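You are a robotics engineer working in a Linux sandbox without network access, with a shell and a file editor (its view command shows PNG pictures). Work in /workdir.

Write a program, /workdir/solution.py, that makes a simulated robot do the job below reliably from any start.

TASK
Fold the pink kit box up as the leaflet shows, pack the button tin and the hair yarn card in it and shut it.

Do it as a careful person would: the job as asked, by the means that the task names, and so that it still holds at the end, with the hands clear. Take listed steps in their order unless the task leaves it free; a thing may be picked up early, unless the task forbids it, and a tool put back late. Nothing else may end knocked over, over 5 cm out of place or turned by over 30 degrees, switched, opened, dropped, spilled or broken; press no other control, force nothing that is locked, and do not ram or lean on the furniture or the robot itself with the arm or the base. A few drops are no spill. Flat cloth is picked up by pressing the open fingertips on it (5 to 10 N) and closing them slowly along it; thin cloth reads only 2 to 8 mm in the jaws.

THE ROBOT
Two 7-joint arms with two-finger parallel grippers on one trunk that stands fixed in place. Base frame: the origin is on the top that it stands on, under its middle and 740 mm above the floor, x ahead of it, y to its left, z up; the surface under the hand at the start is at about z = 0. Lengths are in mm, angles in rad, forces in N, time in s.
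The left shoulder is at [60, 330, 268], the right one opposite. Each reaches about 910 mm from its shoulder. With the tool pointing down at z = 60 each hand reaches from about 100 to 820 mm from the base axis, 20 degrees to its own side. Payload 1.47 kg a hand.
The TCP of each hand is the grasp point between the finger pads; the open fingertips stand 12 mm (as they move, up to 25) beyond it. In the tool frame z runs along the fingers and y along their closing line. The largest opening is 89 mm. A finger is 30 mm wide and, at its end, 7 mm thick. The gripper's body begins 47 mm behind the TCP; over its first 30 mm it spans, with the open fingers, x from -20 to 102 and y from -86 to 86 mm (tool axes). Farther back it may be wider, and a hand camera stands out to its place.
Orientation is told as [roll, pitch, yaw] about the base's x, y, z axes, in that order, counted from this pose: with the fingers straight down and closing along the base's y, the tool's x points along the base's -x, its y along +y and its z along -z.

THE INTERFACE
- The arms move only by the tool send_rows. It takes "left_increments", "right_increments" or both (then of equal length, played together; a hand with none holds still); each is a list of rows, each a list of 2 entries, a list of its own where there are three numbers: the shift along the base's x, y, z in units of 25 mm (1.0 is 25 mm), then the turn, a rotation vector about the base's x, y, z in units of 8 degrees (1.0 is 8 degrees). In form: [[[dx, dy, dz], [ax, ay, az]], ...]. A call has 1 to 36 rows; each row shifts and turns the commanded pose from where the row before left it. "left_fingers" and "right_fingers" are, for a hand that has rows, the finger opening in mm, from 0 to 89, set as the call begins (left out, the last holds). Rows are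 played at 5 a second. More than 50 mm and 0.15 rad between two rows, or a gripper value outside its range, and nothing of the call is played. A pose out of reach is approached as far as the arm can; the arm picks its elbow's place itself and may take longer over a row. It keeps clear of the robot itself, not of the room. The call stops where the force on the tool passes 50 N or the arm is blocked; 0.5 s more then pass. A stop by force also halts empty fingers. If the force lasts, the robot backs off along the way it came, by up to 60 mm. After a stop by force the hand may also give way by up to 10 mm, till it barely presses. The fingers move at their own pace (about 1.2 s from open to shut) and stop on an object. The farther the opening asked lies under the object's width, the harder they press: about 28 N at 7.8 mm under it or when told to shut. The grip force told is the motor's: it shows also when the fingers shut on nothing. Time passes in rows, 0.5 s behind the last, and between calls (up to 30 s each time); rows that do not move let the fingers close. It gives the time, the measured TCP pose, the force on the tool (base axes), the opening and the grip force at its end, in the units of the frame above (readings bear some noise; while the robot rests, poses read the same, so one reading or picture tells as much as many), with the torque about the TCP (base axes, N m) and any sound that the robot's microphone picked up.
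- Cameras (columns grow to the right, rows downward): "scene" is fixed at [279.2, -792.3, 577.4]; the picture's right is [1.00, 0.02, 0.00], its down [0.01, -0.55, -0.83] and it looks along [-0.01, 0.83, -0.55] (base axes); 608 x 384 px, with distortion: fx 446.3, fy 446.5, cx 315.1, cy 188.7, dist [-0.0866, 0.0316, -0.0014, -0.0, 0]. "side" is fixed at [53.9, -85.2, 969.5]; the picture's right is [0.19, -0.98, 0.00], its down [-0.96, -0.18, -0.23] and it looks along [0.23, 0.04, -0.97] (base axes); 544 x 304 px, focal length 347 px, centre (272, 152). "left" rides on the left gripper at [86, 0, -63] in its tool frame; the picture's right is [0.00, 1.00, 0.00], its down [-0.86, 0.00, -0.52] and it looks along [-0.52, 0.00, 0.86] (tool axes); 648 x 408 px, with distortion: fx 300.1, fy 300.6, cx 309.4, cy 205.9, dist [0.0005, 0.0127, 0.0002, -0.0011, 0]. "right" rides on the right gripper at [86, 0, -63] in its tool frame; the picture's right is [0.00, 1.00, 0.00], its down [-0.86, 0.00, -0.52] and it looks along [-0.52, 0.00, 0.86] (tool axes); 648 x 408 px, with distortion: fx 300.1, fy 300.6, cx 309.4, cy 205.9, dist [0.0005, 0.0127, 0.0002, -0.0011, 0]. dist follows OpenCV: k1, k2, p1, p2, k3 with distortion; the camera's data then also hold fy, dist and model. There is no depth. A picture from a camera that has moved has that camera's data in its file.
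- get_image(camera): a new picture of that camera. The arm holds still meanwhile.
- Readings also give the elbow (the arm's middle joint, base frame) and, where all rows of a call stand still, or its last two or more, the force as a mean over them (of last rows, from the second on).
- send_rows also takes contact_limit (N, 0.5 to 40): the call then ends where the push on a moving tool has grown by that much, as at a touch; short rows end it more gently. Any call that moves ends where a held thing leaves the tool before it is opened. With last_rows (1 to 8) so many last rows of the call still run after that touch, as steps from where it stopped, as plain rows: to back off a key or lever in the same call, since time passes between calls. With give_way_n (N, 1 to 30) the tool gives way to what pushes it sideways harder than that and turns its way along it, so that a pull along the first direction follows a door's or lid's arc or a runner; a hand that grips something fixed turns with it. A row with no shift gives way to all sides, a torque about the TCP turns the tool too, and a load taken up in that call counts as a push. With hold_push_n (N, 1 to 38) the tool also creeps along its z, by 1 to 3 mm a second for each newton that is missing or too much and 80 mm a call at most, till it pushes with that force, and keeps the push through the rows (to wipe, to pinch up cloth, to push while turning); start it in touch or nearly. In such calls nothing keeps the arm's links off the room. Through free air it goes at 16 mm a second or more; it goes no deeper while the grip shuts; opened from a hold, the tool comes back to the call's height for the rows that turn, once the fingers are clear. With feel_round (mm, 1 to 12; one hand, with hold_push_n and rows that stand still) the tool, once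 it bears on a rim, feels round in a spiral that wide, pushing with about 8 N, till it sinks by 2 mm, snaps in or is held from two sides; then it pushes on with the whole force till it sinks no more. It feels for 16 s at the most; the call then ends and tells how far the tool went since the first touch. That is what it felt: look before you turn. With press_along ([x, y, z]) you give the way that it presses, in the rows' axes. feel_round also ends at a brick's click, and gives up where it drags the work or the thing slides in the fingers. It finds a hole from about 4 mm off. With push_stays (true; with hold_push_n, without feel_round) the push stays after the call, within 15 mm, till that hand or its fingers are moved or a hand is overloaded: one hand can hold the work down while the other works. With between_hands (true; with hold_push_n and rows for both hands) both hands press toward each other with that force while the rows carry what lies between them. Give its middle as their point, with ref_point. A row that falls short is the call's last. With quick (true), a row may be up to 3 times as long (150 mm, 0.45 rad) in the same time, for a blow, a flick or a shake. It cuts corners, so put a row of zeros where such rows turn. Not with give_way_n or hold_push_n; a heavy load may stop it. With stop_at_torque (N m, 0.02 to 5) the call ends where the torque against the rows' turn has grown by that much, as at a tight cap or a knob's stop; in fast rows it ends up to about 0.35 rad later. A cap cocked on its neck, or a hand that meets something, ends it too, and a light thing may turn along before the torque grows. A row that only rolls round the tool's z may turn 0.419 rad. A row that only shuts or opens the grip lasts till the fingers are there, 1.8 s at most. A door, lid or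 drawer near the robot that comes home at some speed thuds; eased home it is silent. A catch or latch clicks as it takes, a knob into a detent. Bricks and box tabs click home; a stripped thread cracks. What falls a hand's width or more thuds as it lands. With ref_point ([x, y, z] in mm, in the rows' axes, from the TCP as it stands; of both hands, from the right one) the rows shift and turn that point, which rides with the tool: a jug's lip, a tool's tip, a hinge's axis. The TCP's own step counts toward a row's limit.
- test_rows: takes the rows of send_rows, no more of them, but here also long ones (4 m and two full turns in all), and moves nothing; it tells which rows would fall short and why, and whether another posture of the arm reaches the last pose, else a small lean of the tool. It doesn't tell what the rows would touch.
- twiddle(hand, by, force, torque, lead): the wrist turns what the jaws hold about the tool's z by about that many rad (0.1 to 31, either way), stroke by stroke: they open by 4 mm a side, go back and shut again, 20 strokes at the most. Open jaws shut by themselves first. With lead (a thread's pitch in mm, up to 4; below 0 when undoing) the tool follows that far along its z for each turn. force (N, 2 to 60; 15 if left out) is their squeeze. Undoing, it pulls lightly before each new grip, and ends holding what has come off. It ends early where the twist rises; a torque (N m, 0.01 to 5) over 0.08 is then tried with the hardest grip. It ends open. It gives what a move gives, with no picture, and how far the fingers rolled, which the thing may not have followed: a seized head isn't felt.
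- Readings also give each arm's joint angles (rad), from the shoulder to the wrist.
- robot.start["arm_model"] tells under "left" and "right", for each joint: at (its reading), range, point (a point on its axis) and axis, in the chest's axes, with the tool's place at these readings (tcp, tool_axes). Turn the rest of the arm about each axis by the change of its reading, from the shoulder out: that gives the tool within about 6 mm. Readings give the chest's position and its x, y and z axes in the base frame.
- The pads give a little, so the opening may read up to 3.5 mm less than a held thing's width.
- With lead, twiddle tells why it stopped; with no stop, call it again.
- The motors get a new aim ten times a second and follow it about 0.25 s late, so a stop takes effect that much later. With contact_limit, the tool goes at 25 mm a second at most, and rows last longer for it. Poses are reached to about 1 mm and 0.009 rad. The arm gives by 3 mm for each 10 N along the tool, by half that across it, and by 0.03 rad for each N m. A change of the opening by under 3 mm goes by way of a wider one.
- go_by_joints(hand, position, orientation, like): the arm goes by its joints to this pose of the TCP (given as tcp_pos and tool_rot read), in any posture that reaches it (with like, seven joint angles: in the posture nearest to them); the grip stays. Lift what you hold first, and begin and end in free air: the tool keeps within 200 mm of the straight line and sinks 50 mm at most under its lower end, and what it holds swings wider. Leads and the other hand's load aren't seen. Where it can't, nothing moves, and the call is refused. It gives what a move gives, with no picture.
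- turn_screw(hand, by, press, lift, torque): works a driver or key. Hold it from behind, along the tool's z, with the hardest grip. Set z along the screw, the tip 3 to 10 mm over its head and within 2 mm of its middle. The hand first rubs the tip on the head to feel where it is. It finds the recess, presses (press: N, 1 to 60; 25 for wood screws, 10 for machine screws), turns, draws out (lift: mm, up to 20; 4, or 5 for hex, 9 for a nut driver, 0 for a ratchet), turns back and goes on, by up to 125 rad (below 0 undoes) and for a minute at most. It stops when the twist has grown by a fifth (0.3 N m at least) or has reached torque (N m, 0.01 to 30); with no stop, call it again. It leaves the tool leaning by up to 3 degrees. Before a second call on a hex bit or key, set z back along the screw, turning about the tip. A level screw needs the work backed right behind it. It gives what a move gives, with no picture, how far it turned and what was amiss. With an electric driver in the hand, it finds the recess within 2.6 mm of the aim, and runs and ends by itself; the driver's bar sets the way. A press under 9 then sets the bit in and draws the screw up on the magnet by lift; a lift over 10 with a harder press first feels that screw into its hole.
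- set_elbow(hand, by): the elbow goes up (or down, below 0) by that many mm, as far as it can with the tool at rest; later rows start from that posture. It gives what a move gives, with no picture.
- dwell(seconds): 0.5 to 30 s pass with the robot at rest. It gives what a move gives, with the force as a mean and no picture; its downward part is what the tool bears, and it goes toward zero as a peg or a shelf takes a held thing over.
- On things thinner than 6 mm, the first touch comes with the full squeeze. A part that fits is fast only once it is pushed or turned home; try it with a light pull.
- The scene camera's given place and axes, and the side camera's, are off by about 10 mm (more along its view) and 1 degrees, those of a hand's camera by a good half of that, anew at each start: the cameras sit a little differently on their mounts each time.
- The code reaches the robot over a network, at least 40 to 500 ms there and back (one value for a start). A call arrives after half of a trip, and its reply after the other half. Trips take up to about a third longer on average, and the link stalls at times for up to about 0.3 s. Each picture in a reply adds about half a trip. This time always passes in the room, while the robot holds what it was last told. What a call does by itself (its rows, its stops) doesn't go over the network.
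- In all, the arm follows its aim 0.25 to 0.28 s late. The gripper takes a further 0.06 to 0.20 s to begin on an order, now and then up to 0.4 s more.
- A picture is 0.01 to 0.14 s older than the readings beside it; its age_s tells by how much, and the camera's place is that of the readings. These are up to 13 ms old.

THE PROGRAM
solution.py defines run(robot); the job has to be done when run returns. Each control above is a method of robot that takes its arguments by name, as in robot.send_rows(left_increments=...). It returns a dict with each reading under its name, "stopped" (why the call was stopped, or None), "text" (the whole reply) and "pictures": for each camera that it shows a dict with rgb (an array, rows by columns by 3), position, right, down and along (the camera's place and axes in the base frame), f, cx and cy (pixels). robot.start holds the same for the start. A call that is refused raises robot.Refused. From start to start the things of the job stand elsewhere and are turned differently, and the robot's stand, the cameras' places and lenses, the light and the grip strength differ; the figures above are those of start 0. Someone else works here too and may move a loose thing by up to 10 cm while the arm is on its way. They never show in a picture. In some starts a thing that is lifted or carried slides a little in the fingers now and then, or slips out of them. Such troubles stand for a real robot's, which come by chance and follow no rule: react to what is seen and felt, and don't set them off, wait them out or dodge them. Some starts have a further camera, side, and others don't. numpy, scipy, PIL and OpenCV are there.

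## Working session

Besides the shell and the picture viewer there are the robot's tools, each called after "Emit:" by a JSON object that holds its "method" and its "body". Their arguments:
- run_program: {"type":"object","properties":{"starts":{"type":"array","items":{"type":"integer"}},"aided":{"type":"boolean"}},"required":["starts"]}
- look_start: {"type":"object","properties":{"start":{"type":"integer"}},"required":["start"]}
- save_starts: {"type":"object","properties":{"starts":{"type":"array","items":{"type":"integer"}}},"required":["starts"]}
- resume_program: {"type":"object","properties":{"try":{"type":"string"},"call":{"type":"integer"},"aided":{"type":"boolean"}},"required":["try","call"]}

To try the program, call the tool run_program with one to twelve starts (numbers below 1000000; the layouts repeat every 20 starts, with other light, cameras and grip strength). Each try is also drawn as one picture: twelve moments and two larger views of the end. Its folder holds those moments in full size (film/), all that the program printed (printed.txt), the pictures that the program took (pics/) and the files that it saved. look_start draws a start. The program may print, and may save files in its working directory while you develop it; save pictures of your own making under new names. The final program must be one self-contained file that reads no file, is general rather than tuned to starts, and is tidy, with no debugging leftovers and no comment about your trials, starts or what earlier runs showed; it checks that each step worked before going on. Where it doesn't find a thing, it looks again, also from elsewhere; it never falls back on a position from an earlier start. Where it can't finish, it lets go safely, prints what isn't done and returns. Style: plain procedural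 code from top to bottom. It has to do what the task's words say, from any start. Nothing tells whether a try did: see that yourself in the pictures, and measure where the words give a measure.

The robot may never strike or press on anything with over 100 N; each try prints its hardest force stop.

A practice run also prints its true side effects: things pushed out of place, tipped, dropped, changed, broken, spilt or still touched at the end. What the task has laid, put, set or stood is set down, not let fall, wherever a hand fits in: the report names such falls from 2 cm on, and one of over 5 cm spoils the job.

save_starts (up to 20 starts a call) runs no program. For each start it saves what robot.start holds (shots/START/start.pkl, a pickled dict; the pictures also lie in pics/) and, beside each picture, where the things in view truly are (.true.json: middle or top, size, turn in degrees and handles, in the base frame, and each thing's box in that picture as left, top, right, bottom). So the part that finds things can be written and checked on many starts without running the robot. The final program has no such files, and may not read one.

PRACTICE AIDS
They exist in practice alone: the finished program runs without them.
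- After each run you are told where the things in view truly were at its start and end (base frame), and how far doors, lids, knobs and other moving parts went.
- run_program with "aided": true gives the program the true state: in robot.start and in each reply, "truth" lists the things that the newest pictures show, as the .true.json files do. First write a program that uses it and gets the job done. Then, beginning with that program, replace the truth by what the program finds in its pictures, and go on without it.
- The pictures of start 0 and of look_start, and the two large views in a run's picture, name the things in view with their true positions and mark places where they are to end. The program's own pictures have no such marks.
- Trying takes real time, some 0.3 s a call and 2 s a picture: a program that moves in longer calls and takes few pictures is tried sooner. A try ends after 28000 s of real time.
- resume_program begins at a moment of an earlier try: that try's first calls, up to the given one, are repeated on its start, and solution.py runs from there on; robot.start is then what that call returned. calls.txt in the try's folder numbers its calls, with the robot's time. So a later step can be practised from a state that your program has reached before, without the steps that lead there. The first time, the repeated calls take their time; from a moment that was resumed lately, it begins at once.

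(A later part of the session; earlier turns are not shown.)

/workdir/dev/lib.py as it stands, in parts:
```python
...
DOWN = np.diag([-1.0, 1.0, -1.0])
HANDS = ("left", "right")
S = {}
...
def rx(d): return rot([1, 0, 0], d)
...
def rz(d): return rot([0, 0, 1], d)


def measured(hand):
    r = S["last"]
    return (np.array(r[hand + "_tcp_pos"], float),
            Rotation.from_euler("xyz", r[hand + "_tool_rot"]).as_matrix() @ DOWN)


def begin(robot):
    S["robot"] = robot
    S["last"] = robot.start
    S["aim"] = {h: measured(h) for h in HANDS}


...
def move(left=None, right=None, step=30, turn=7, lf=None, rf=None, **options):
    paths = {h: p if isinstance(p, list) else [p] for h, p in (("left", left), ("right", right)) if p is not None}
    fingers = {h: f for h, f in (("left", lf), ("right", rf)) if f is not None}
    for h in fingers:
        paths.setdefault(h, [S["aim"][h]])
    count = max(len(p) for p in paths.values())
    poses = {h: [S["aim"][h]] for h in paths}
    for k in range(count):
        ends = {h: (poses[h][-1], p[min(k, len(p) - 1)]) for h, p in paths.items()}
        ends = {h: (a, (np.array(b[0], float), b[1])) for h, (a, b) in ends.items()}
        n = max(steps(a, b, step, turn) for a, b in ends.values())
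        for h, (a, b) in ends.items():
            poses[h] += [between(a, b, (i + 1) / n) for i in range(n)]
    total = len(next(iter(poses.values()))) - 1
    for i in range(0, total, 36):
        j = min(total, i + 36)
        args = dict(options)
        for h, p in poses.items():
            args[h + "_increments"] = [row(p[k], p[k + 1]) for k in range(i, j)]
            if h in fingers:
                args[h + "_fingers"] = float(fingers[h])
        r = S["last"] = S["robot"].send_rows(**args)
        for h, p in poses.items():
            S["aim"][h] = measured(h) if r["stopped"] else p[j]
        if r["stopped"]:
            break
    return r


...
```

View /workdir/v/a.png

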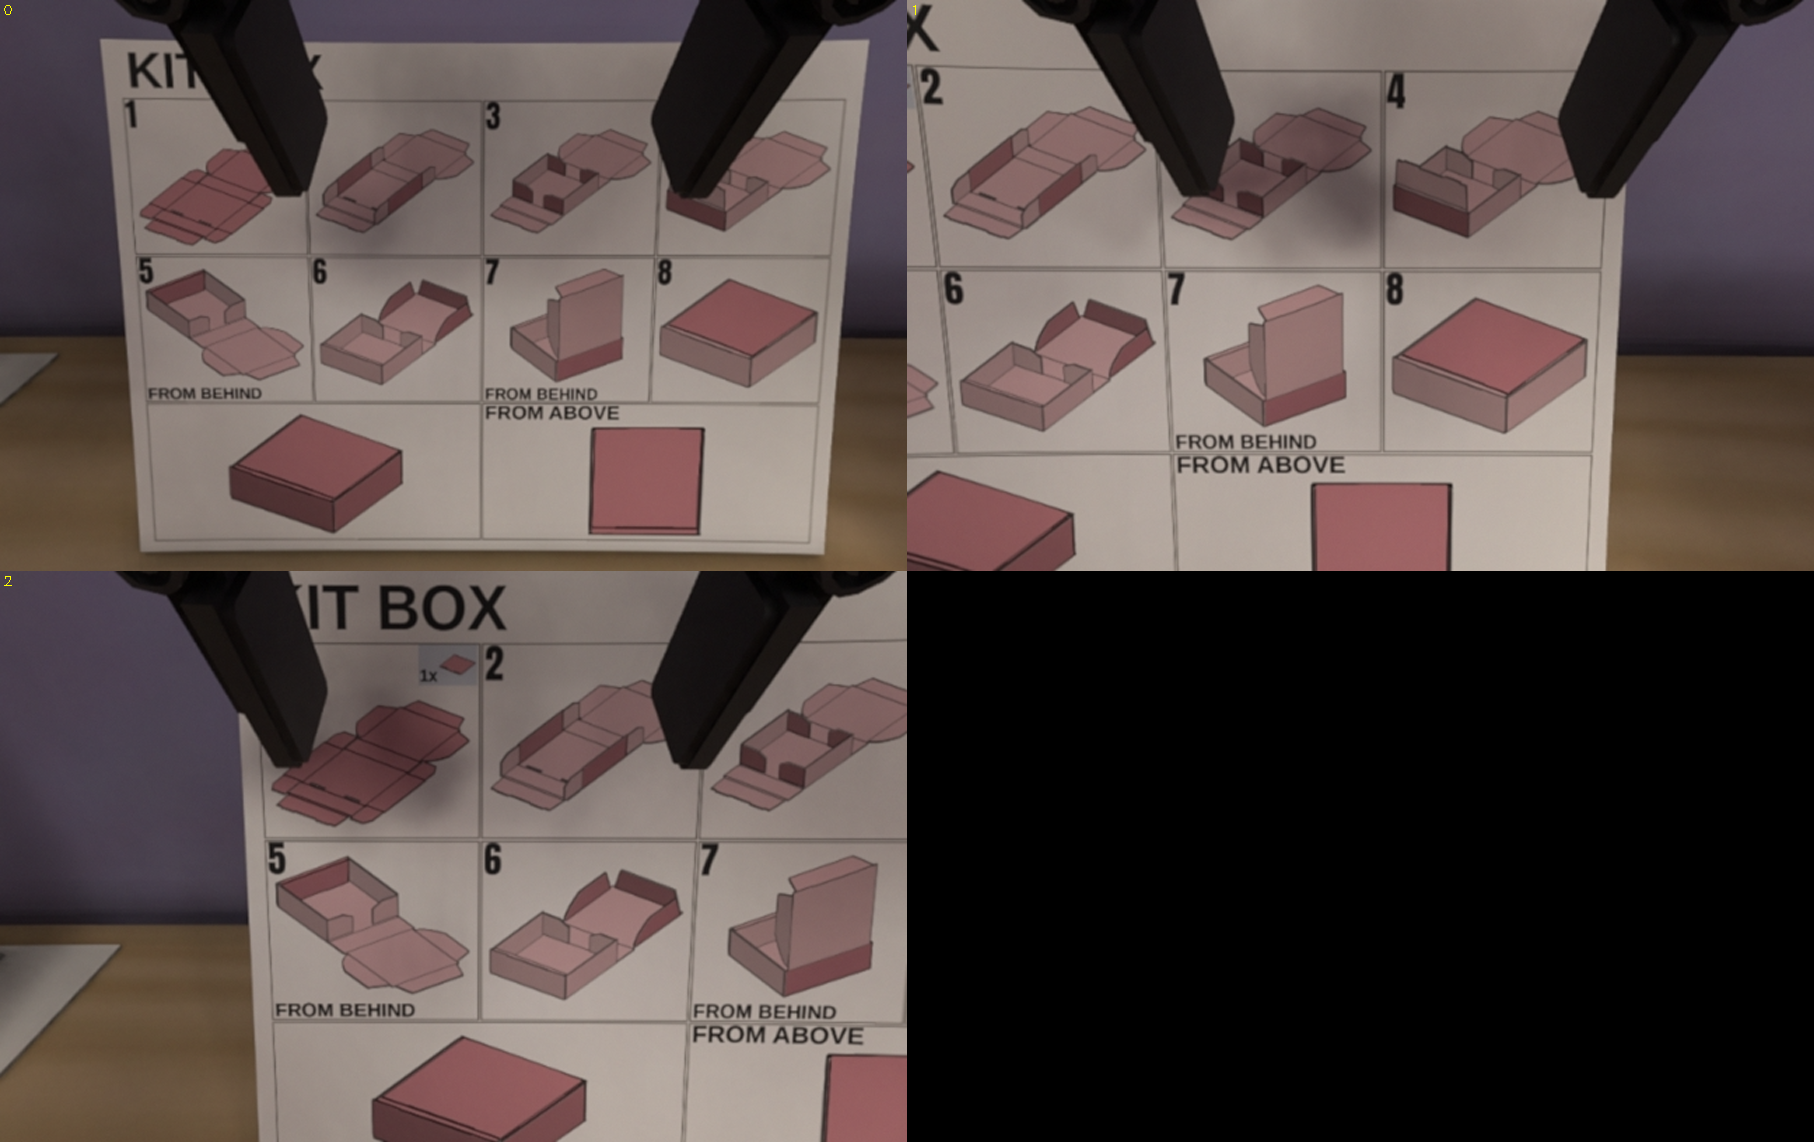

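View /workdir/v/b.png

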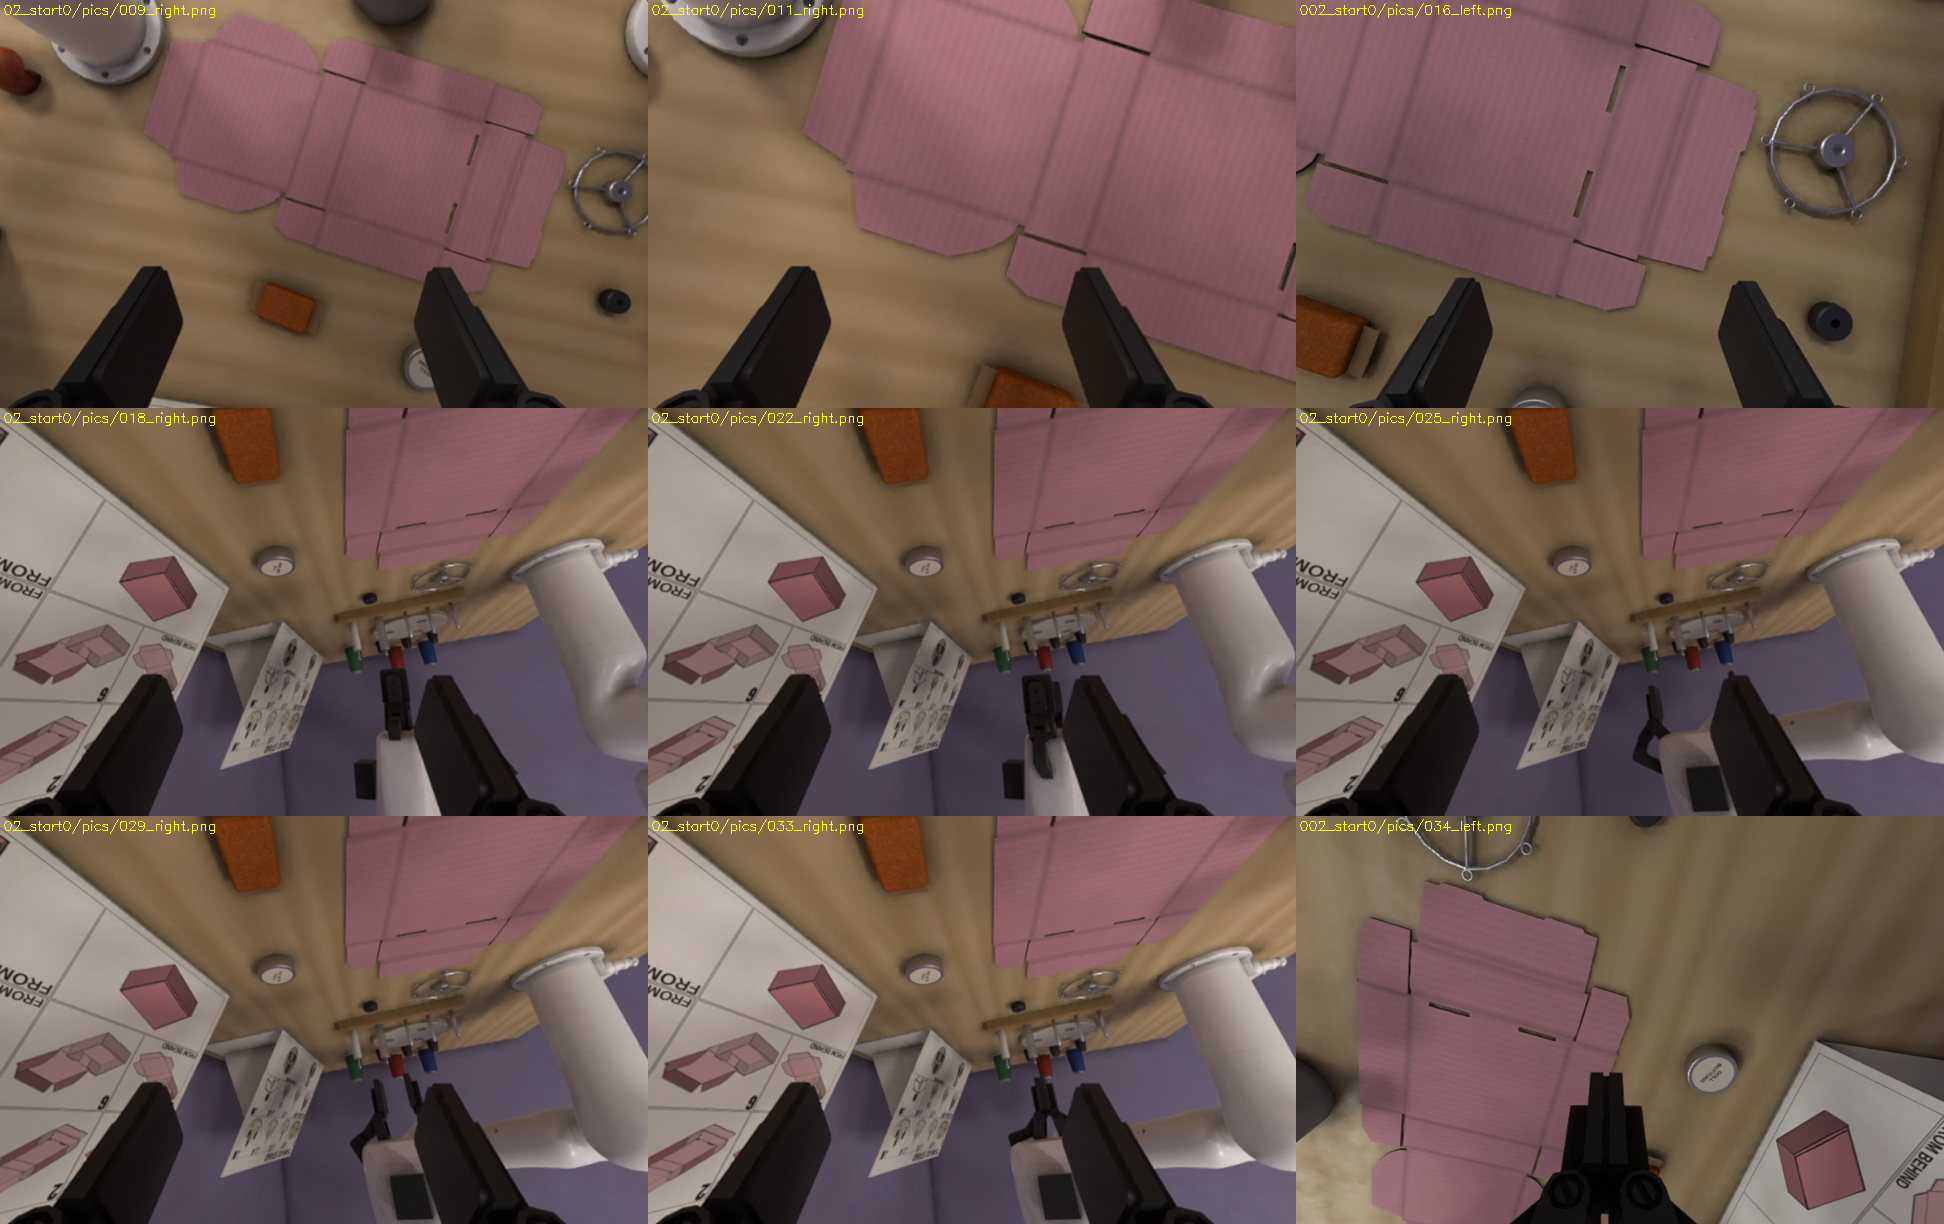

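```bash
cd /workdir; cat > rect.py <<'E'
import json,cv2,numpy as np
def load(path):
    c=json.load(open(path+'.json'));c['rgb']=cv2.imread(path+'.png')[:,:,::-1].copy()
    for k in ('position','right','down','along'):c[k]=np.array(c[k])
    return c
def project(c,P):
    d=P-c['position'];z=d@c['along'];x=d@c['right']/z;y=d@c['down']/z
    k1,k2,p1,p2,k3=c.get('dist',[0]*5);r=x*x+y*y;g=1+k1*r+k2*r*r+k3*r**3
    return np.stack([c['f']*(x*g+2*p1*x*y+p2*(r+2*x*x))+c['cx'],c.get('fy',c['f'])*(y*g+p1*(r+2*y*y)+2*p2*x*y)+c['cy']],-1)
def rect(c,centre,yaw,xr,yr,s,z=3):
    a=np.radians(yaw);X,Y=np.meshgrid(np.arange(xr[0],xr[1],1/s),np.arange(yr[0],yr[1],1/s),indexing='ij')
    P=np.stack([centre[0]+X*np.cos(a)-Y*np.sin(a),centre[1]+X*np.sin(a)+Y*np.cos(a),X*0+z],-1)
    u=project(c,P).astype(np.float32)
    return cv2.remap(c['rgb'],u[...,0],u[...,1],cv2.INTER_CUBIC)
E
python3 - <<'E'
from rect import *
P='runs/002_start0/pics/'
out=[]
for n,yr in (('016_left',(-140,200)),('011_right',(-320,20))):
    c=load(P+n);s=4;xr=(-20,135)
    im=rect(c,(216,17),-17,xr,yr,s)[:,:,::-1].copy()
    im=cv2.convertScaleAbs(im,alpha=1.6,beta=-20)
    for x in range(-20,135,10):
        cv2.line(im,(0,(x-xr[0])*s),(12,(x-xr[0])*s),(255,255,255),1);cv2.putText(im,str(x),(14,(x-xr[0])*s+4),0,.35,(255,255,255))
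        for y in range(yr[0],yr[1],10): cv2.circle(im,((y-yr[0])*s,(x-xr[0])*s),1,(255,255,0),-1)
    for y in range(yr[0],yr[1],20): cv2.putText(im,str(y),((y-yr[0])*s-10,12),0,.35,(255,255,255))
    out.append(im)
cv2.imwrite('v/a.png',np.vstack(out))
E
```

```text
(no output)
```

View /workdir/v/a.png

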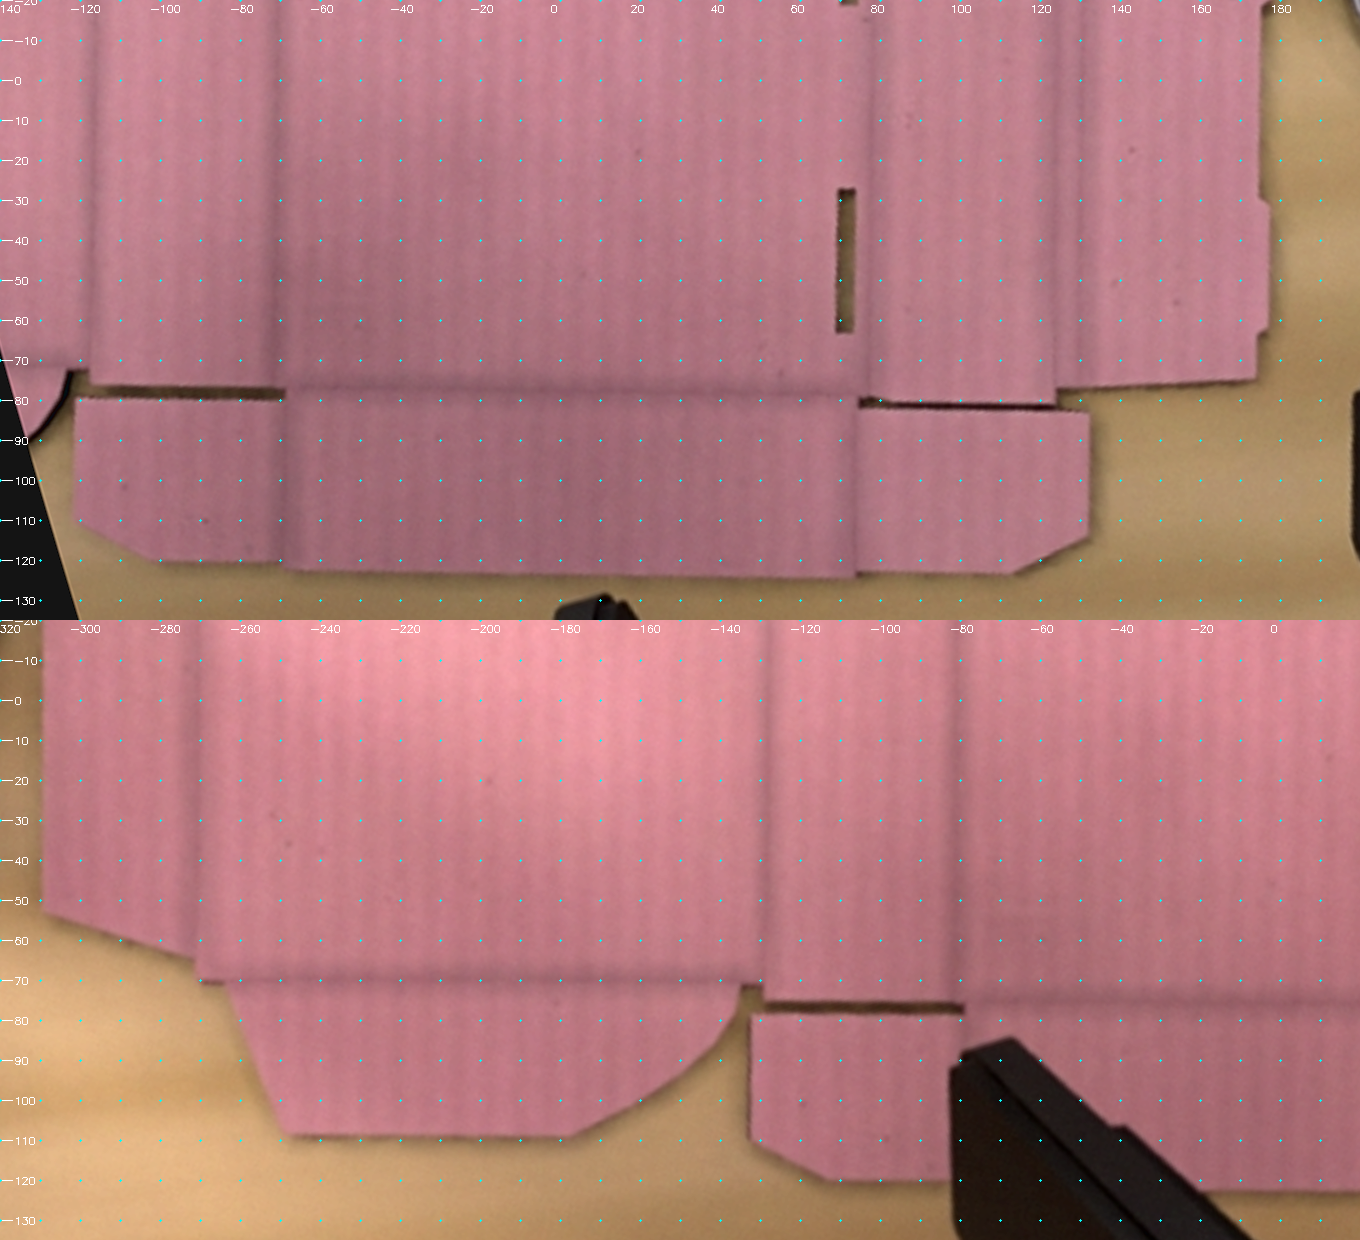

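```bash
cd /workdir; python3 - <<'E'
s=open('dev/lib.py').read()
s=s.replace('''        for h, p in poses.items():
            S["aim"][h] = measured(h) if r["stopped"] else p[j]
        if r["stopped"]:
            break
''','''        short = "out of reach" in r["text"] or "short by" in r["text"]
        if short:
            print("SHORT", [l for l in r["text"].splitlines() if "short" in l or "reach" in l])
        for h, p in poses.items():
            S["aim"][h] = measured(h) if r["stopped"] or short else p[j]
        if r["stopped"] or short:
            break
''')
s+='''

def tip_length(width):
    return -29.9 + np.sqrt(55.0 ** 2 - (width / 2 - 9.0) ** 2)


def box_frame(x, y, yaw):
    S["box"] = (np.array([x, y, 0.0]), rz(yaw))


def at(point, R, width=0, side=0):
    """TCP pose with the fingertip at a point of the box frame."""
    o, B = S["box"]
    R = B @ R @ DOWN
    return o + B @ np.array(point, float) - R @ np.array([0, side * width / 2, tip_length(width)]), R
'''
open('dev/lib.py','w').write(s)
open('dev/dbg.py','w').write('''

KNOWN = ("time", "chest", "joint angles", "elbow", "_tcp_pos", "_tool_rot", "_wrist_force", "_moment", "_grip_width", "_finger_force", "allow a turn", "mean force", "truth")


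def say(tag, hands=HANDS):
    r = S["last"]
    o, B = S.get("box", (np.zeros(3), np.eye(3)))
    out = f"[{S.get('calls', 0)}] {tag} t={r['time']}"
    for h in hands:
        p, R = measured(h)
        w = r[h + "_grip_width"]
        tip = B.T @ (p + R[:, 2] * tip_length(w) - o)
        f = B.T @ np.array(r.get(h + "_mean force", r[h + "_wrist_force"]))
        e = B.T @ (p - S["aim"][h][0])
        out += f" | {h[0]} tip{tip.round(1).tolist()} e{e.round(1).tolist()} F{f.round(1).tolist()} w{w} g{r[h + '_finger_force']}"
    extra = [l for l in r["text"].splitlines() if not any(k in l.split(":")[0] for k in KNOWN)]
    print(out, r["stopped"] or "", [e[:200] for e in extra] or "")


def truth(*cams, show=True):
    T = {}
    for c in cams:
        for t in S["robot"].get_image(camera=c).get("truth", []):
            T[t["name"]] = t
    if not cams:
        T = {t["name"]: t for t in S["last"].get("truth", [])}
    if show:
        b = T.get("pink kit box", {})
        print("   TRUTH", b.get("centre"), b.get("yaw"), b.get("tilt"), {"".join(w[0] for w in n.split()[3:]) if len(n.split()) > 4 else n.split()[-1]: t["now"] for n, t in sorted(T.items()) if "now" in t})
    return T


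def true_box(*cams):
    b = truth(*cams)["pink kit box"]
    box_frame(b["centre"][0], b["centre"][1], (b["yaw"] % 360) - 180)


class Counted:
    def __init__(self, robot, first=0):
        self.robot = robot
        self.start = robot.start
        self.Refused = robot.Refused
        S["calls"] = first

    def __getattr__(self, name):
        def call(**k):
            S["calls"] += 1
            return getattr(self.robot, name)(**k)
        return call
''')
E
cat > dev/e2.py <<'E'
def run(robot):
    begin(Counted(robot))
    true_box()
    I=np.eye(3)
    L=rx(-25); R=rx(20)
    move(left=at([0,150,200],I), right=at([150,-100,100],I),lf=0,rf=0); say('a')
    for k in range(3):
        move(right=at([150,-100,100],I)); say('still',['right'])
    move(right=at([150,-150,10],I)); say('b')
    move(right=at([150,-150,-10],I),step=2,contact_limit=3); say('table',['right'])
    move(right=S['aim']['right']); say('still',['right'])
    move(right=[S['aim']['right']]*4); say('still',['right'])
    move(right=at([150,-150,-3],I),step=2); say('press',['right'])
    move(right=[S['aim']['right']]*4); say('still',['right'])
    for k in range(4):
        move(right=at([150,-147+3*k,-3],I),step=2); say('slide',['right'])
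    move(right=at([150,-150,40],I))
    move(right=at([0,-100,40],I))
    move(right=at([0,-100,8],I)); say('b',['right'])
    move(right=at([0,-100,-10],I),step=2,contact_limit=3); say('card',['right'])
    move(right=at([0,-100,0],I),step=2); say('press',['right'])
    for k in range(4):
        move(right=at([0,-97+3*k,0],I),step=2); say('slide',['right'])
    move(right=at([0,-100,60],I))
    true_box('side')
    move(left=at([-20,30,30],L), right=at([135,-20,30],R)); say('c')
    move(left=at([-20,30,-10],L),step=2,contact_limit=12); say('hold')
    move(right=at([135,-20,-10],R),step=2,contact_limit=2); say('table')
    p,Q=S['aim']['right']
    move(right=(p+[0,0,1.0],Q)); say('up')
    move(right=(p+[-15,0,1.0],Q),step=1,contact_limit=4); say('edge')
    p,Q=S['aim']['right']
    for a in (5,10,15,20,30,45,60,75,90):
        d=np.array([47*np.cos(np.radians(a))-47,0,47*np.sin(np.radians(a))])
        move(right=(p+d,Q),step=2); say(f'arc{a}'); truth()
        if a in (15,45): truth('side')
    truth('side','left')
    move(right=(p+[10,0,70],Q)); truth('side')
E
cat dev/lib.py dev/dbg.py dev/e2.py > solution.py
```

```text
(no output)
```

Emit:
{"method": "run_program", "body": {"starts": [8], "aided": true}}

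```text
start 8: the program ran to its end; ended at 57 s after 45 calls; force stops 0; side effects: kit box is still touched; picture: runs/003_start8/film.png
truly, at the start (base frame, mm): pink kit box middle [289.0, 3.0, 2.0], turned -177.0 degrees; button tin middle [488.0, 99.0, 10.0], turned 29.0 degrees; pink kit box inside top [289.0, 1.0, 3.0], turned -177.0 degrees; hair yarn card middle [484.0, -70.0, 10.0], turned -103.0 degrees; pink kit box left back ear middle [394.0, -90.0, 2.0], turned to 0.0 degrees (shut 90.0, open 0.0); pink kit box left lid wing middle [390.0, -189.0, 2.0], turned to 0.0 degrees (shut 90.0, open 0.0); thumb nut middle [440.0, 255.0, 8.0], turned -99.0 degrees; pink kit box left front ear middle [382.0, 111.0, 2.0], turned to -0.0 degrees (shut 90.0, open 0.0); thick mast rod middle [445.0, 345.0, 54.0], turned -99.0 degrees; white mast rod middle [499.0, 337.0, 53.0], turned -99.0 degrees; kit box leaflet middle [678.0, -152.0, 133.0], turned -99.0 degrees; pink kit box lid middle [300.0, -192.0, 2.0], turned to 0.0 degrees (shut 90.0, open 0.0); pink kit box back wall middle [295.0, -97.0, 2.0], turned to -0.0 degrees (shut 90.0, open 0.0); spool pin middle [390.0, 354.0, 40.0], turned -99.0 degrees; pink kit box left side middle [389.0, 9.0, 2.0], turned to -0.0 degrees (shut 90.0, open 0.0); thread guide ring middle [315.0, 260.0, 6.0], turned -99.0 degrees
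truly, at the end (base frame, mm): pink kit box middle [291.0, 11.0, 2.0], turned -177.0 degrees; button tin middle [488.0, 99.0, 10.0], turned 29.0 degrees; pink kit box inside top [291.0, 9.0, 3.0], turned -177.0 degrees; hair yarn card middle [484.0, -70.0, 10.0], turned -103.0 degrees; pink kit box front wall middle [286.0, 111.0, 2.0], turned to 0.0 degrees (shut 90.0, open 0.0); pink kit box wall top middle [284.0, 137.0, 2.0], turned to -0.0 degrees (shut 90.0, open 0.0); pink kit box right side middle [191.0, 5.0, 2.0], turned to 0.0 degrees (shut 90.0, open 0.0); pink kit box right front ear middle [186.0, 107.0, 2.0], turned to 0.0 degrees (shut 90.0, open 0.0); pink kit box left side middle [391.0, 16.0, 2.0], turned to -0.0 degrees (shut 90.0, open 0.0); pink kit box inner wall middle [282.0, 164.0, 2.0], turned to -0.0 degrees (shut 90.0, open 0.0); pink kit box left back ear middle [397.0, -83.0, 2.0], turned to 0.1 degrees (shut 90.0, open 0.0); pink kit box left front ear middle [385.0, 119.0, 2.0], turned to 0.0 degrees (shut 90.0, open 0.0); pink kit box back wall middle [297.0, -90.0, 2.0], turned to -0.0 degrees (shut 90.0, open 0.0); pink kit box right back ear middle [197.0, -95.0, 2.0], turned to 0.1 degrees (shut 90.0, open 0.0); pink kit box left lid wing middle [392.0, -182.0, 2.0], turned to 0.0 degrees (shut 90.0, open 0.0); thread guide ring middle [315.0, 260.0, 6.0], turned -99.0 degrees
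truly, parts that move: pink kit box left back ear turns from 90 (shut) to 0 (open) degrees: 0 at the start, 0 to 0.1 on the way, 0.1 at the end; pink kit box left lid wing turns from 90 (shut) to 0 (open) degrees: 0 at the start, 0 to 0 on the way, 0 at the end; pink kit box left front ear turns from 90 (shut) to 0 (open) degrees: -0 at the start, -0 to -0 on the way, 0 at the end; pink kit box lid turns from 90 (shut) to 0 (open) degrees: 0 at the start, 0 to 0 on the way, -0 at the end; pink kit box back wall turns from 90 (shut) to 0 (open) degrees: -0 at the start, -0 to -0 on the way, -0 at the end; pink kit box left side turns from 90 (shut) to 0 (open) degrees: -0 at the start, -0 to -0 on the way, -0 at the end; pink kit box inner wall turns from 90 (shut) to 0 (open) degrees: 0 at the start, 0 to 0 on the way, -0 at the end; pink kit box wall top turns from 90 (shut) to 0 (open) degrees: -0 at the start, -0 to -0 on the way, -0 at the end
, -0.2, 0.6] F[-0.4, 0.1, -0.2] w0.1 g18.1  
   TRUTH [291.0, 11.0, 2.0] -177.0 0 {'bw': -0.0, 'fw': 0.0, 'iw': -0.0, 'lbe': 0.1, 'lfe': 0.0, 'llw': 0.0, 'ls': -0.0, 'lid': -0.0, 'rbe': 0.1, 'rfe': 0.0, 'rs': 0.0, 'wt': -0.0}
[36] arc30 t=47.6 | l tip[-19.7, 30.5, 4.8] e[-0.2, 1.0, 0.0] F[0.2, -0.5, 0.3] w0.0 g22.5 | r tip[112.9, -18.3, 29.2] e[-0.2, 0.0, 0.2] F[-0.2, -0.7, -0.6] w0.1 g17.5  
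   TRUTH [291.0, 11.0, 2.0] -177.0 0 {'bw': -0.0, 'fw': 0.0, 'iw': -0.0, 'lbe': 0.1, 'lfe': 0.0, 'llw': 0.0, 'ls': -0.0, 'lid': -0.0, 'rbe': 0.1, 'rfe': 0.0, 'rs': 0.0, 'wt': -0.0}
[37] arc45 t=49.5 | l tip[-19.7, 30.5, 4.8] e[-0.2, 1.0, 0.0] F[0.4, 0.3, 0.2] w0.0 g22.8 | r tip[105.9, -17.7, 38.5] e[0.2, 0.3, -0.2] F[-0.4, -0.1, 0.1] w0.1 g18.2  
   TRUTH [291.0, 11.0, 2.0] -177.0 0 {'bw': -0.0, 'fw': 0.0, 'iw': -0.0, 'lbe': 0.1, 'lfe': 0.0, 'llw': 0.0, 'ls': -0.0, 'lid': -0.0, 'rbe': 0.1, 'rfe': 0.0, 'rs': 0.0, 'wt': -0.0}
   TRUTH [291.0, 11.0, 2.0] -177.0 0 {'bw': -0.0, 'fw': 0.0, 'iw': -0.0, 'lbe': 0.1, 'lfe': 0.0, 'llw': 0.0, 'ls': -0.0, 'lid': -0.0, 'rbe': 0.1, 'rfe': 0.0, 'rs': 0.0, 'wt': -0.0}
[39] arc60 t=51.6 | l tip[-19.7, 30.5, 4.8] e[-0.2, 1.0, 0.0] F[0.4, -0.4, 0.8] w0.0 g23.1 | r tip[95.4, -17.3, 46.6] e[-0.6, 0.1, 0.4] F[0.5, -0.1, 1.4] w0.1 g18.1  
   TRUTH [291.0, 11.0, 2.0] -177.0 0 {'bw': -0.0, 'fw': 0.0, 'iw': -0.0, 'lbe': 0.1, 'lfe': 0.0, 'llw': 0.0, 'ls': -0.0, 'lid': -0.0, 'rbe': 0.1, 'rfe': 0.0, 'rs': 0.0, 'wt': -0.0}
[40] arc75 t=53.6 | l tip[-19.7, 30.5, 4.8] e[-0.2, 1.0, 0.0] F[-0.4, 0.5, 0.6] w0.0 g22.7 | r tip[84.0, -16.3, 52.0] e[-0.6, 0.5, 1.1] F[-0.0, -0.1, 0.5] w0.1 g18.3  
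   TRUTH [291.0, 11.0, 2.0] -177.0 0 {'bw': -0.0, 'fw': 0.0, 'iw': -0.0, 'lbe': 0.1, 'lfe': 0.0, 'llw': 0.0, 'ls': -0.0, 'lid': -0.0, 'rbe': 0.1, 'rfe': 0.0, 'rs': 0.0, 'wt': -0.0}
[41] arc90 t=55.6 | l tip[-19.7, 30.5, 4.8] e[-0.2, 1.0, 0.0] F[0.1, 0.6, 0.7] w0.0 g22.9 | r tip[72.7, -16.6, 52.8] e[0.2, -0.4, 0.3] F[-0.5, 0.6, 0.1] w0.1 g17.7  
   TRUTH [291.0, 11.0, 2.0] -177.0 0 {'bw': -0.0, 'fw': 0.0, 'iw': -0.0, 'lbe': 0.1, 'lfe': 0.0, 'llw': 0.0, 'ls': -0.0, 'lid': -0.0, 'rbe': 0.1, 'rfe': 0.0, 'rs': 0.0, 'wt': -0.0}
   TRUTH [291.0, 11.0, 2.0] -177.0 0 {'bw': -0.0, 'fw': 0.0, 'iw': -0.0, 'lbe': 0.1, 'lfe': 0.0, 'llw': 0.0, 'ls': -0.0, 'lid': -0.0, 'rbe': 0.1, 'rfe': 0.0, 'rs': 0.0, 'wt': -0.0}
   TRUTH [291.0, 11.0, 2.0] -177.0 0 {'bw': -0.0, 'fw': 0.0, 'iw': -0.0, 'lbe': 0.1, 'lfe': 0.0, 'llw': 0.0, 'ls': -0.0, 'rbe': 0.1, 'rfe': 0.0, 'rs': 0.0, 'wt': -0.0}
```

```bash
cd /workdir; grep -v TRUTH runs/003_start8/printed.txt | head -32 | cut -c1-330
```

```text
[1] a t=1.8 | l tip[0.4, 150.5, 199.3] e[0.4, 0.5, -0.7] F[-0.9, 0.1, 0.2] w0.0 g22.9 | r tip[149.4, -101.2, 98.6] e[-0.5, -1.2, -1.4] F[-0.5, 0.0, -0.4] w0.1 g18.2  
[2] still t=2.6 | r tip[149.6, -101.3, 99.0] e[-0.4, -1.4, -1.0] F[-0.1, -0.2, 0.1] w0.1 g17.9  
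[3] still t=3.3 | r tip[149.6, -101.3, 99.1] e[-0.4, -1.4, -0.9] F[-0.1, 0.2, 0.3] w0.1 g18.0  
[4] still t=4.1 | r tip[149.6, -101.3, 99.1] e[-0.4, -1.4, -0.9] F[0.2, 0.2, 0.2] w0.1 g18.4  
[5] b t=5.5 | l tip[0.3, 150.5, 199.3] e[0.4, 0.6, -0.7] F[-0.1, 0.2, -0.3] w0.0 g22.6 | r tip[149.8, -149.7, 8.2] e[-0.1, 0.3, -1.8] F[0.8, -0.4, 0.7] w0.1 g18.0  
[6] table t=7.5 | r tip[151.0, -149.5, 0.1] e[0.0, 0.0, 0.0] F[0.4, 0.6, 0.4] w0.1 g17.7 stopped in row 7 (right hand): the force on the tool changed by as much as was asked; the commanded pose now lies on the row's line, as far along as the tool got ["stopped in row 7 (right hand): the force on the tool changed by as much as wa
[7] still t=8.3 | r tip[150.8, -149.6, 0.1] e[-0.2, -0.1, 0.0] F[-0.1, 0.3, 0.8] w0.1 g18.4  
[8] still t=9.7 | r tip[150.8, -149.6, 0.1] e[-0.2, -0.1, 0.0] F[-0.2, 0.2, 0.0] w0.1 g17.6  
[9] press t=10.6 | r tip[151.0, -149.5, 0.1] e[0.9, 0.5, 3.1] F[-0.8, 1.5, 6.6] w0.1 g18.2  
[10] still t=12.1 | r tip[151.0, -149.5, 0.1] e[0.9, 0.5, 3.1] F[-0.8, 0.4, 5.8] w0.1 g18.0  
[11] slide t=13.1 | r tip[150.9, -149.4, 0.1] e[0.9, -2.3, 3.1] F[-2.1, -3.8, 7.0] w0.1 g18.1  
[12] slide t=14.0 | r tip[151.0, -147.0, -0.1] e[0.9, -2.9, 2.9] F[-1.3, -4.4, 6.2] w0.1 g18.3  
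[13] slide t=15.0 | r tip[150.8, -143.3, 0.1] e[0.7, -2.2, 3.1] F[-0.2, -3.6, 7.2] w0.1 g18.3  
[14] slide t=16.0 | r tip[151.1, -141.4, 0.0] e[1.0, -3.3, 3.0] F[-0.2, -4.8, 6.9] w0.1 g17.9  
[17] b t=19.9 | r tip[-0.1, -99.9, 8.4] e[-0.1, 0.2, 0.4] F[-0.1, -0.2, 0.5] w0.1 g18.3  
[18] card t=21.4 | r tip[-0.4, -100.2, 3.0] e[0.0, 0.0, 0.0] F[-0.1, 0.9, 0.3] w0.1 g22.0 stopped in row 5 (right hand): the force on the tool changed by as much as was asked; the commanded pose now lies on the row's line, as far along as the tool got ["stopped in row 5 (right hand): the force on the tool changed by as much as w
[19] press t=22.4 | r tip[-0.4, -100.2, 2.8] e[-0.4, -0.2, 2.8] F[-2.1, -1.8, 5.9] w0.1 g21.9  
[20] slide t=23.4 | r tip[0.4, -97.8, 2.8] e[0.4, -0.8, 2.8] F[-1.6, -4.0, 8.9] w0.1 g21.7  
[21] slide t=24.3 | r tip[0.4, -94.5, 2.9] e[0.4, -0.4, 2.9] F[-1.7, -2.8, 7.5] w0.1 g21.8  
[22] slide t=25.3 | r tip[1.3, -91.3, 2.9] e[1.2, -0.3, 2.9] F[0.2, -4.2, 8.2] w0.1 g22.0  
[23] slide t=26.3 | r tip[1.4, -89.1, 2.8] e[1.3, -1.1, 2.8] F[0.4, -3.8, 8.7] w0.1 g22.1  
[26] c t=29.8 | l tip[-18.4, 31.7, 28.4] e[1.6, 1.7, -1.6] F[-0.0, -0.2, -0.4] w0.0 g22.8 | r tip[134.6, -19.7, 29.6] e[-0.3, 0.3, -0.4] F[0.7, -0.2, 0.1] w0.1 g18.0  
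[27] hold t=33.4 | l tip[-19.5, 29.5, 4.8] e[0.0, 0.0, 0.0] F[0.0, 0.0, 0.9] w0.0 g23.3 | r tip[134.4, -19.6, 29.5] e[-0.5, 0.4, -0.5] F[-0.2, 0.3, -0.1] w0.1 g18.0 stopped in row 15 (left hand): the force on the tool changed by as much as was asked; the commanded pose now lies on the row's line, as far along as the tool got ["s
[28] table t=36.8 | l tip[-19.7, 30.5, 4.8] e[-0.2, 1.0, 0.0] F[-0.6, 0.4, 0.4] w0.0 g22.6 | r tip[134.4, -19.4, 4.5] e[0.0, 0.0, 0.0] F[0.0, 0.5, 0.5] w0.1 g17.9 stopped in row 14 (right hand): the force on the tool changed by as much as was asked; the commanded pose now lies on the row's line, as far along as the tool got ["st
[29] up t=37.6 | l tip[-19.7, 30.5, 4.8] e[-0.2, 1.0, 0.0] F[-0.3, -0.1, -0.2] w0.0 g22.5 | r tip[134.3, -19.5, 5.5] e[-0.1, -0.1, 0.0] F[0.0, 0.6, 0.4] w0.1 g18.3  
[30] edge t=41.2 | l tip[-19.7, 30.5, 4.8] e[-0.2, 1.0, 0.0] F[1.3, -0.6, -0.1] w0.0 g22.8 | r tip[119.7, -19.1, 5.4] e[0.3, -0.4, -0.1] F[0.2, 0.5, -0.9] w0.1 g18.2  
[31] arc5 t=42.4 | l tip[-19.7, 30.5, 4.8] e[-0.2, 1.0, 0.0] F[0.5, -0.9, 1.2] w0.0 g22.9 | r tip[120.1, -18.9, 9.2] e[0.9, -0.2, -0.4] F[0.4, 0.7, -0.3] w0.1 g18.2  
[32] arc10 t=43.5 | l tip[-19.7, 30.5, 4.8] e[-0.2, 1.0, 0.0] F[-1.0, -0.5, -0.2] w0.0 g22.3 | r tip[118.6, -18.4, 13.4] e[-0.1, 0.2, -0.3] F[0.0, 0.6, 0.4] w0.1 g18.2  
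[33] arc15 t=44.7 | l tip[-19.7, 30.5, 4.8] e[-0.2, 1.0, 0.0] F[0.9, -0.6, 0.3] w0.0 g22.4 | r tip[117.5, -18.4, 17.8] e[-0.3, 0.2, 0.1] F[-1.4, 0.4, -0.1] w0.1 g17.6  
[35] arc20 t=46.0 | l tip[-19.7, 30.5, 4.8] e[-0.2, 1.0, 0.0] F[-0.8, -0.6, 0.0] w0.0 g23.0 | r tip[116.3, -18.7, 22.2] e[-0.3, -0.2, 0.6] F[-0.4, 0.1, -0.2] w0.1 g18.1  
[36] arc30 t=47.6 | l tip[-19.7, 30.5, 4.8] e[-0.2, 1.0, 0.0] F[0.2, -0.5, 0.3] w0.0 g22.5 | r tip[112.9, -18.3, 29.2] e[-0.2, 0.0, 0.2] F[-0.2, -0.7, -0.6] w0.1 g17.5  
[37] arc45 t=49.5 | l tip[-19.7, 30.5, 4.8] e[-0.2, 1.0, 0.0] F[0.4, 0.3, 0.2] w0.0 g22.8 | r tip[105.9, -17.7, 38.5] e[0.2, 0.3, -0.2] F[-0.4, -0.1, 0.1] w0.1 g18.2  
```

```bash
cd /workdir; python3 -c "import mujoco" ; pip list 2>/dev/null | tr '\n' ' ' | tr -s ' '; python3 - <<'E'
s=open('dev/dbg.py').read()
s=s.replace('''print(out, r["stopped"] or "", [e[:200] for e in extra] or "")''','''extra = [e for e in extra if not e.startswith("stopped")]
    print(out, (r["stopped"] or "")[:70], [e[:200] for e in extra] or "")''')
s=s.replace('''f"[{S.get('calls', 0)}] {tag} t={r['time']}"''','''f"[{S.get('calls', 0)}] {tag}"''')
s=s.replace(''' w{w} g{r[h + '_finger_force']}"''','''" + (f" w{w} g{r[h + '_finger_force']}" if w > 0.5 else "")''')
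s=s.replace('''t["now"] for n, t in sorted(T.items()) if "now" in t})''','''t["now"] for n, t in sorted(T.items()) if "now" in t and abs(t["now"]) > 0.4})''')
open('dev/dbg.py','w').write(s)
E
cat > dev/e3.py <<'E'
def run(robot):
    begin(Counted(robot))
    true_box()
    I=np.eye(3)
    L=rx(-25); R=rx(20)
    move(left=at([-20,30,60],L), right=at([145,-20,60],R),lf=0,rf=0)
    move(left=at([-20,30,12],L), right=at([145,-20,8],R)); say('c')
    move(left=at([-20,30,-2],L),step=2); say('hold')
    move(right=at([145,-20,2.7],R),step=2); say('low')
    move(right=at([125,-20,2.7],R),step=1,contact_limit=3); say('edge')
    p,Q=S['aim']['right']
    B=S['box'][1]
    p=p+B@[-1.5,0,0]
    move(right=[(p,Q)]*3); say('push')
    for a in (3,6,10,15,20,30,45,60,75,90):
        d=B@np.array([47*np.cos(np.radians(a))-47,0,47*np.sin(np.radians(a))*(1 if a<30 else 0.75)])
        move(right=[(p+d,Q)]*4,step=2); say(f'arc{a}'); truth()
        if a in (3,): truth('side')
    truth('side','left')
    move(right=(p+[-20,0,40],Q),step=3); truth()
    move(right=(p+[10,0,70],Q)); truth('side')
    for k in range(3):
        S['last']=robot.dwell(seconds=5); truth()
E
cat dev/lib.py dev/dbg.py dev/e3.py > solution.py
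```

```text
(no output)
```

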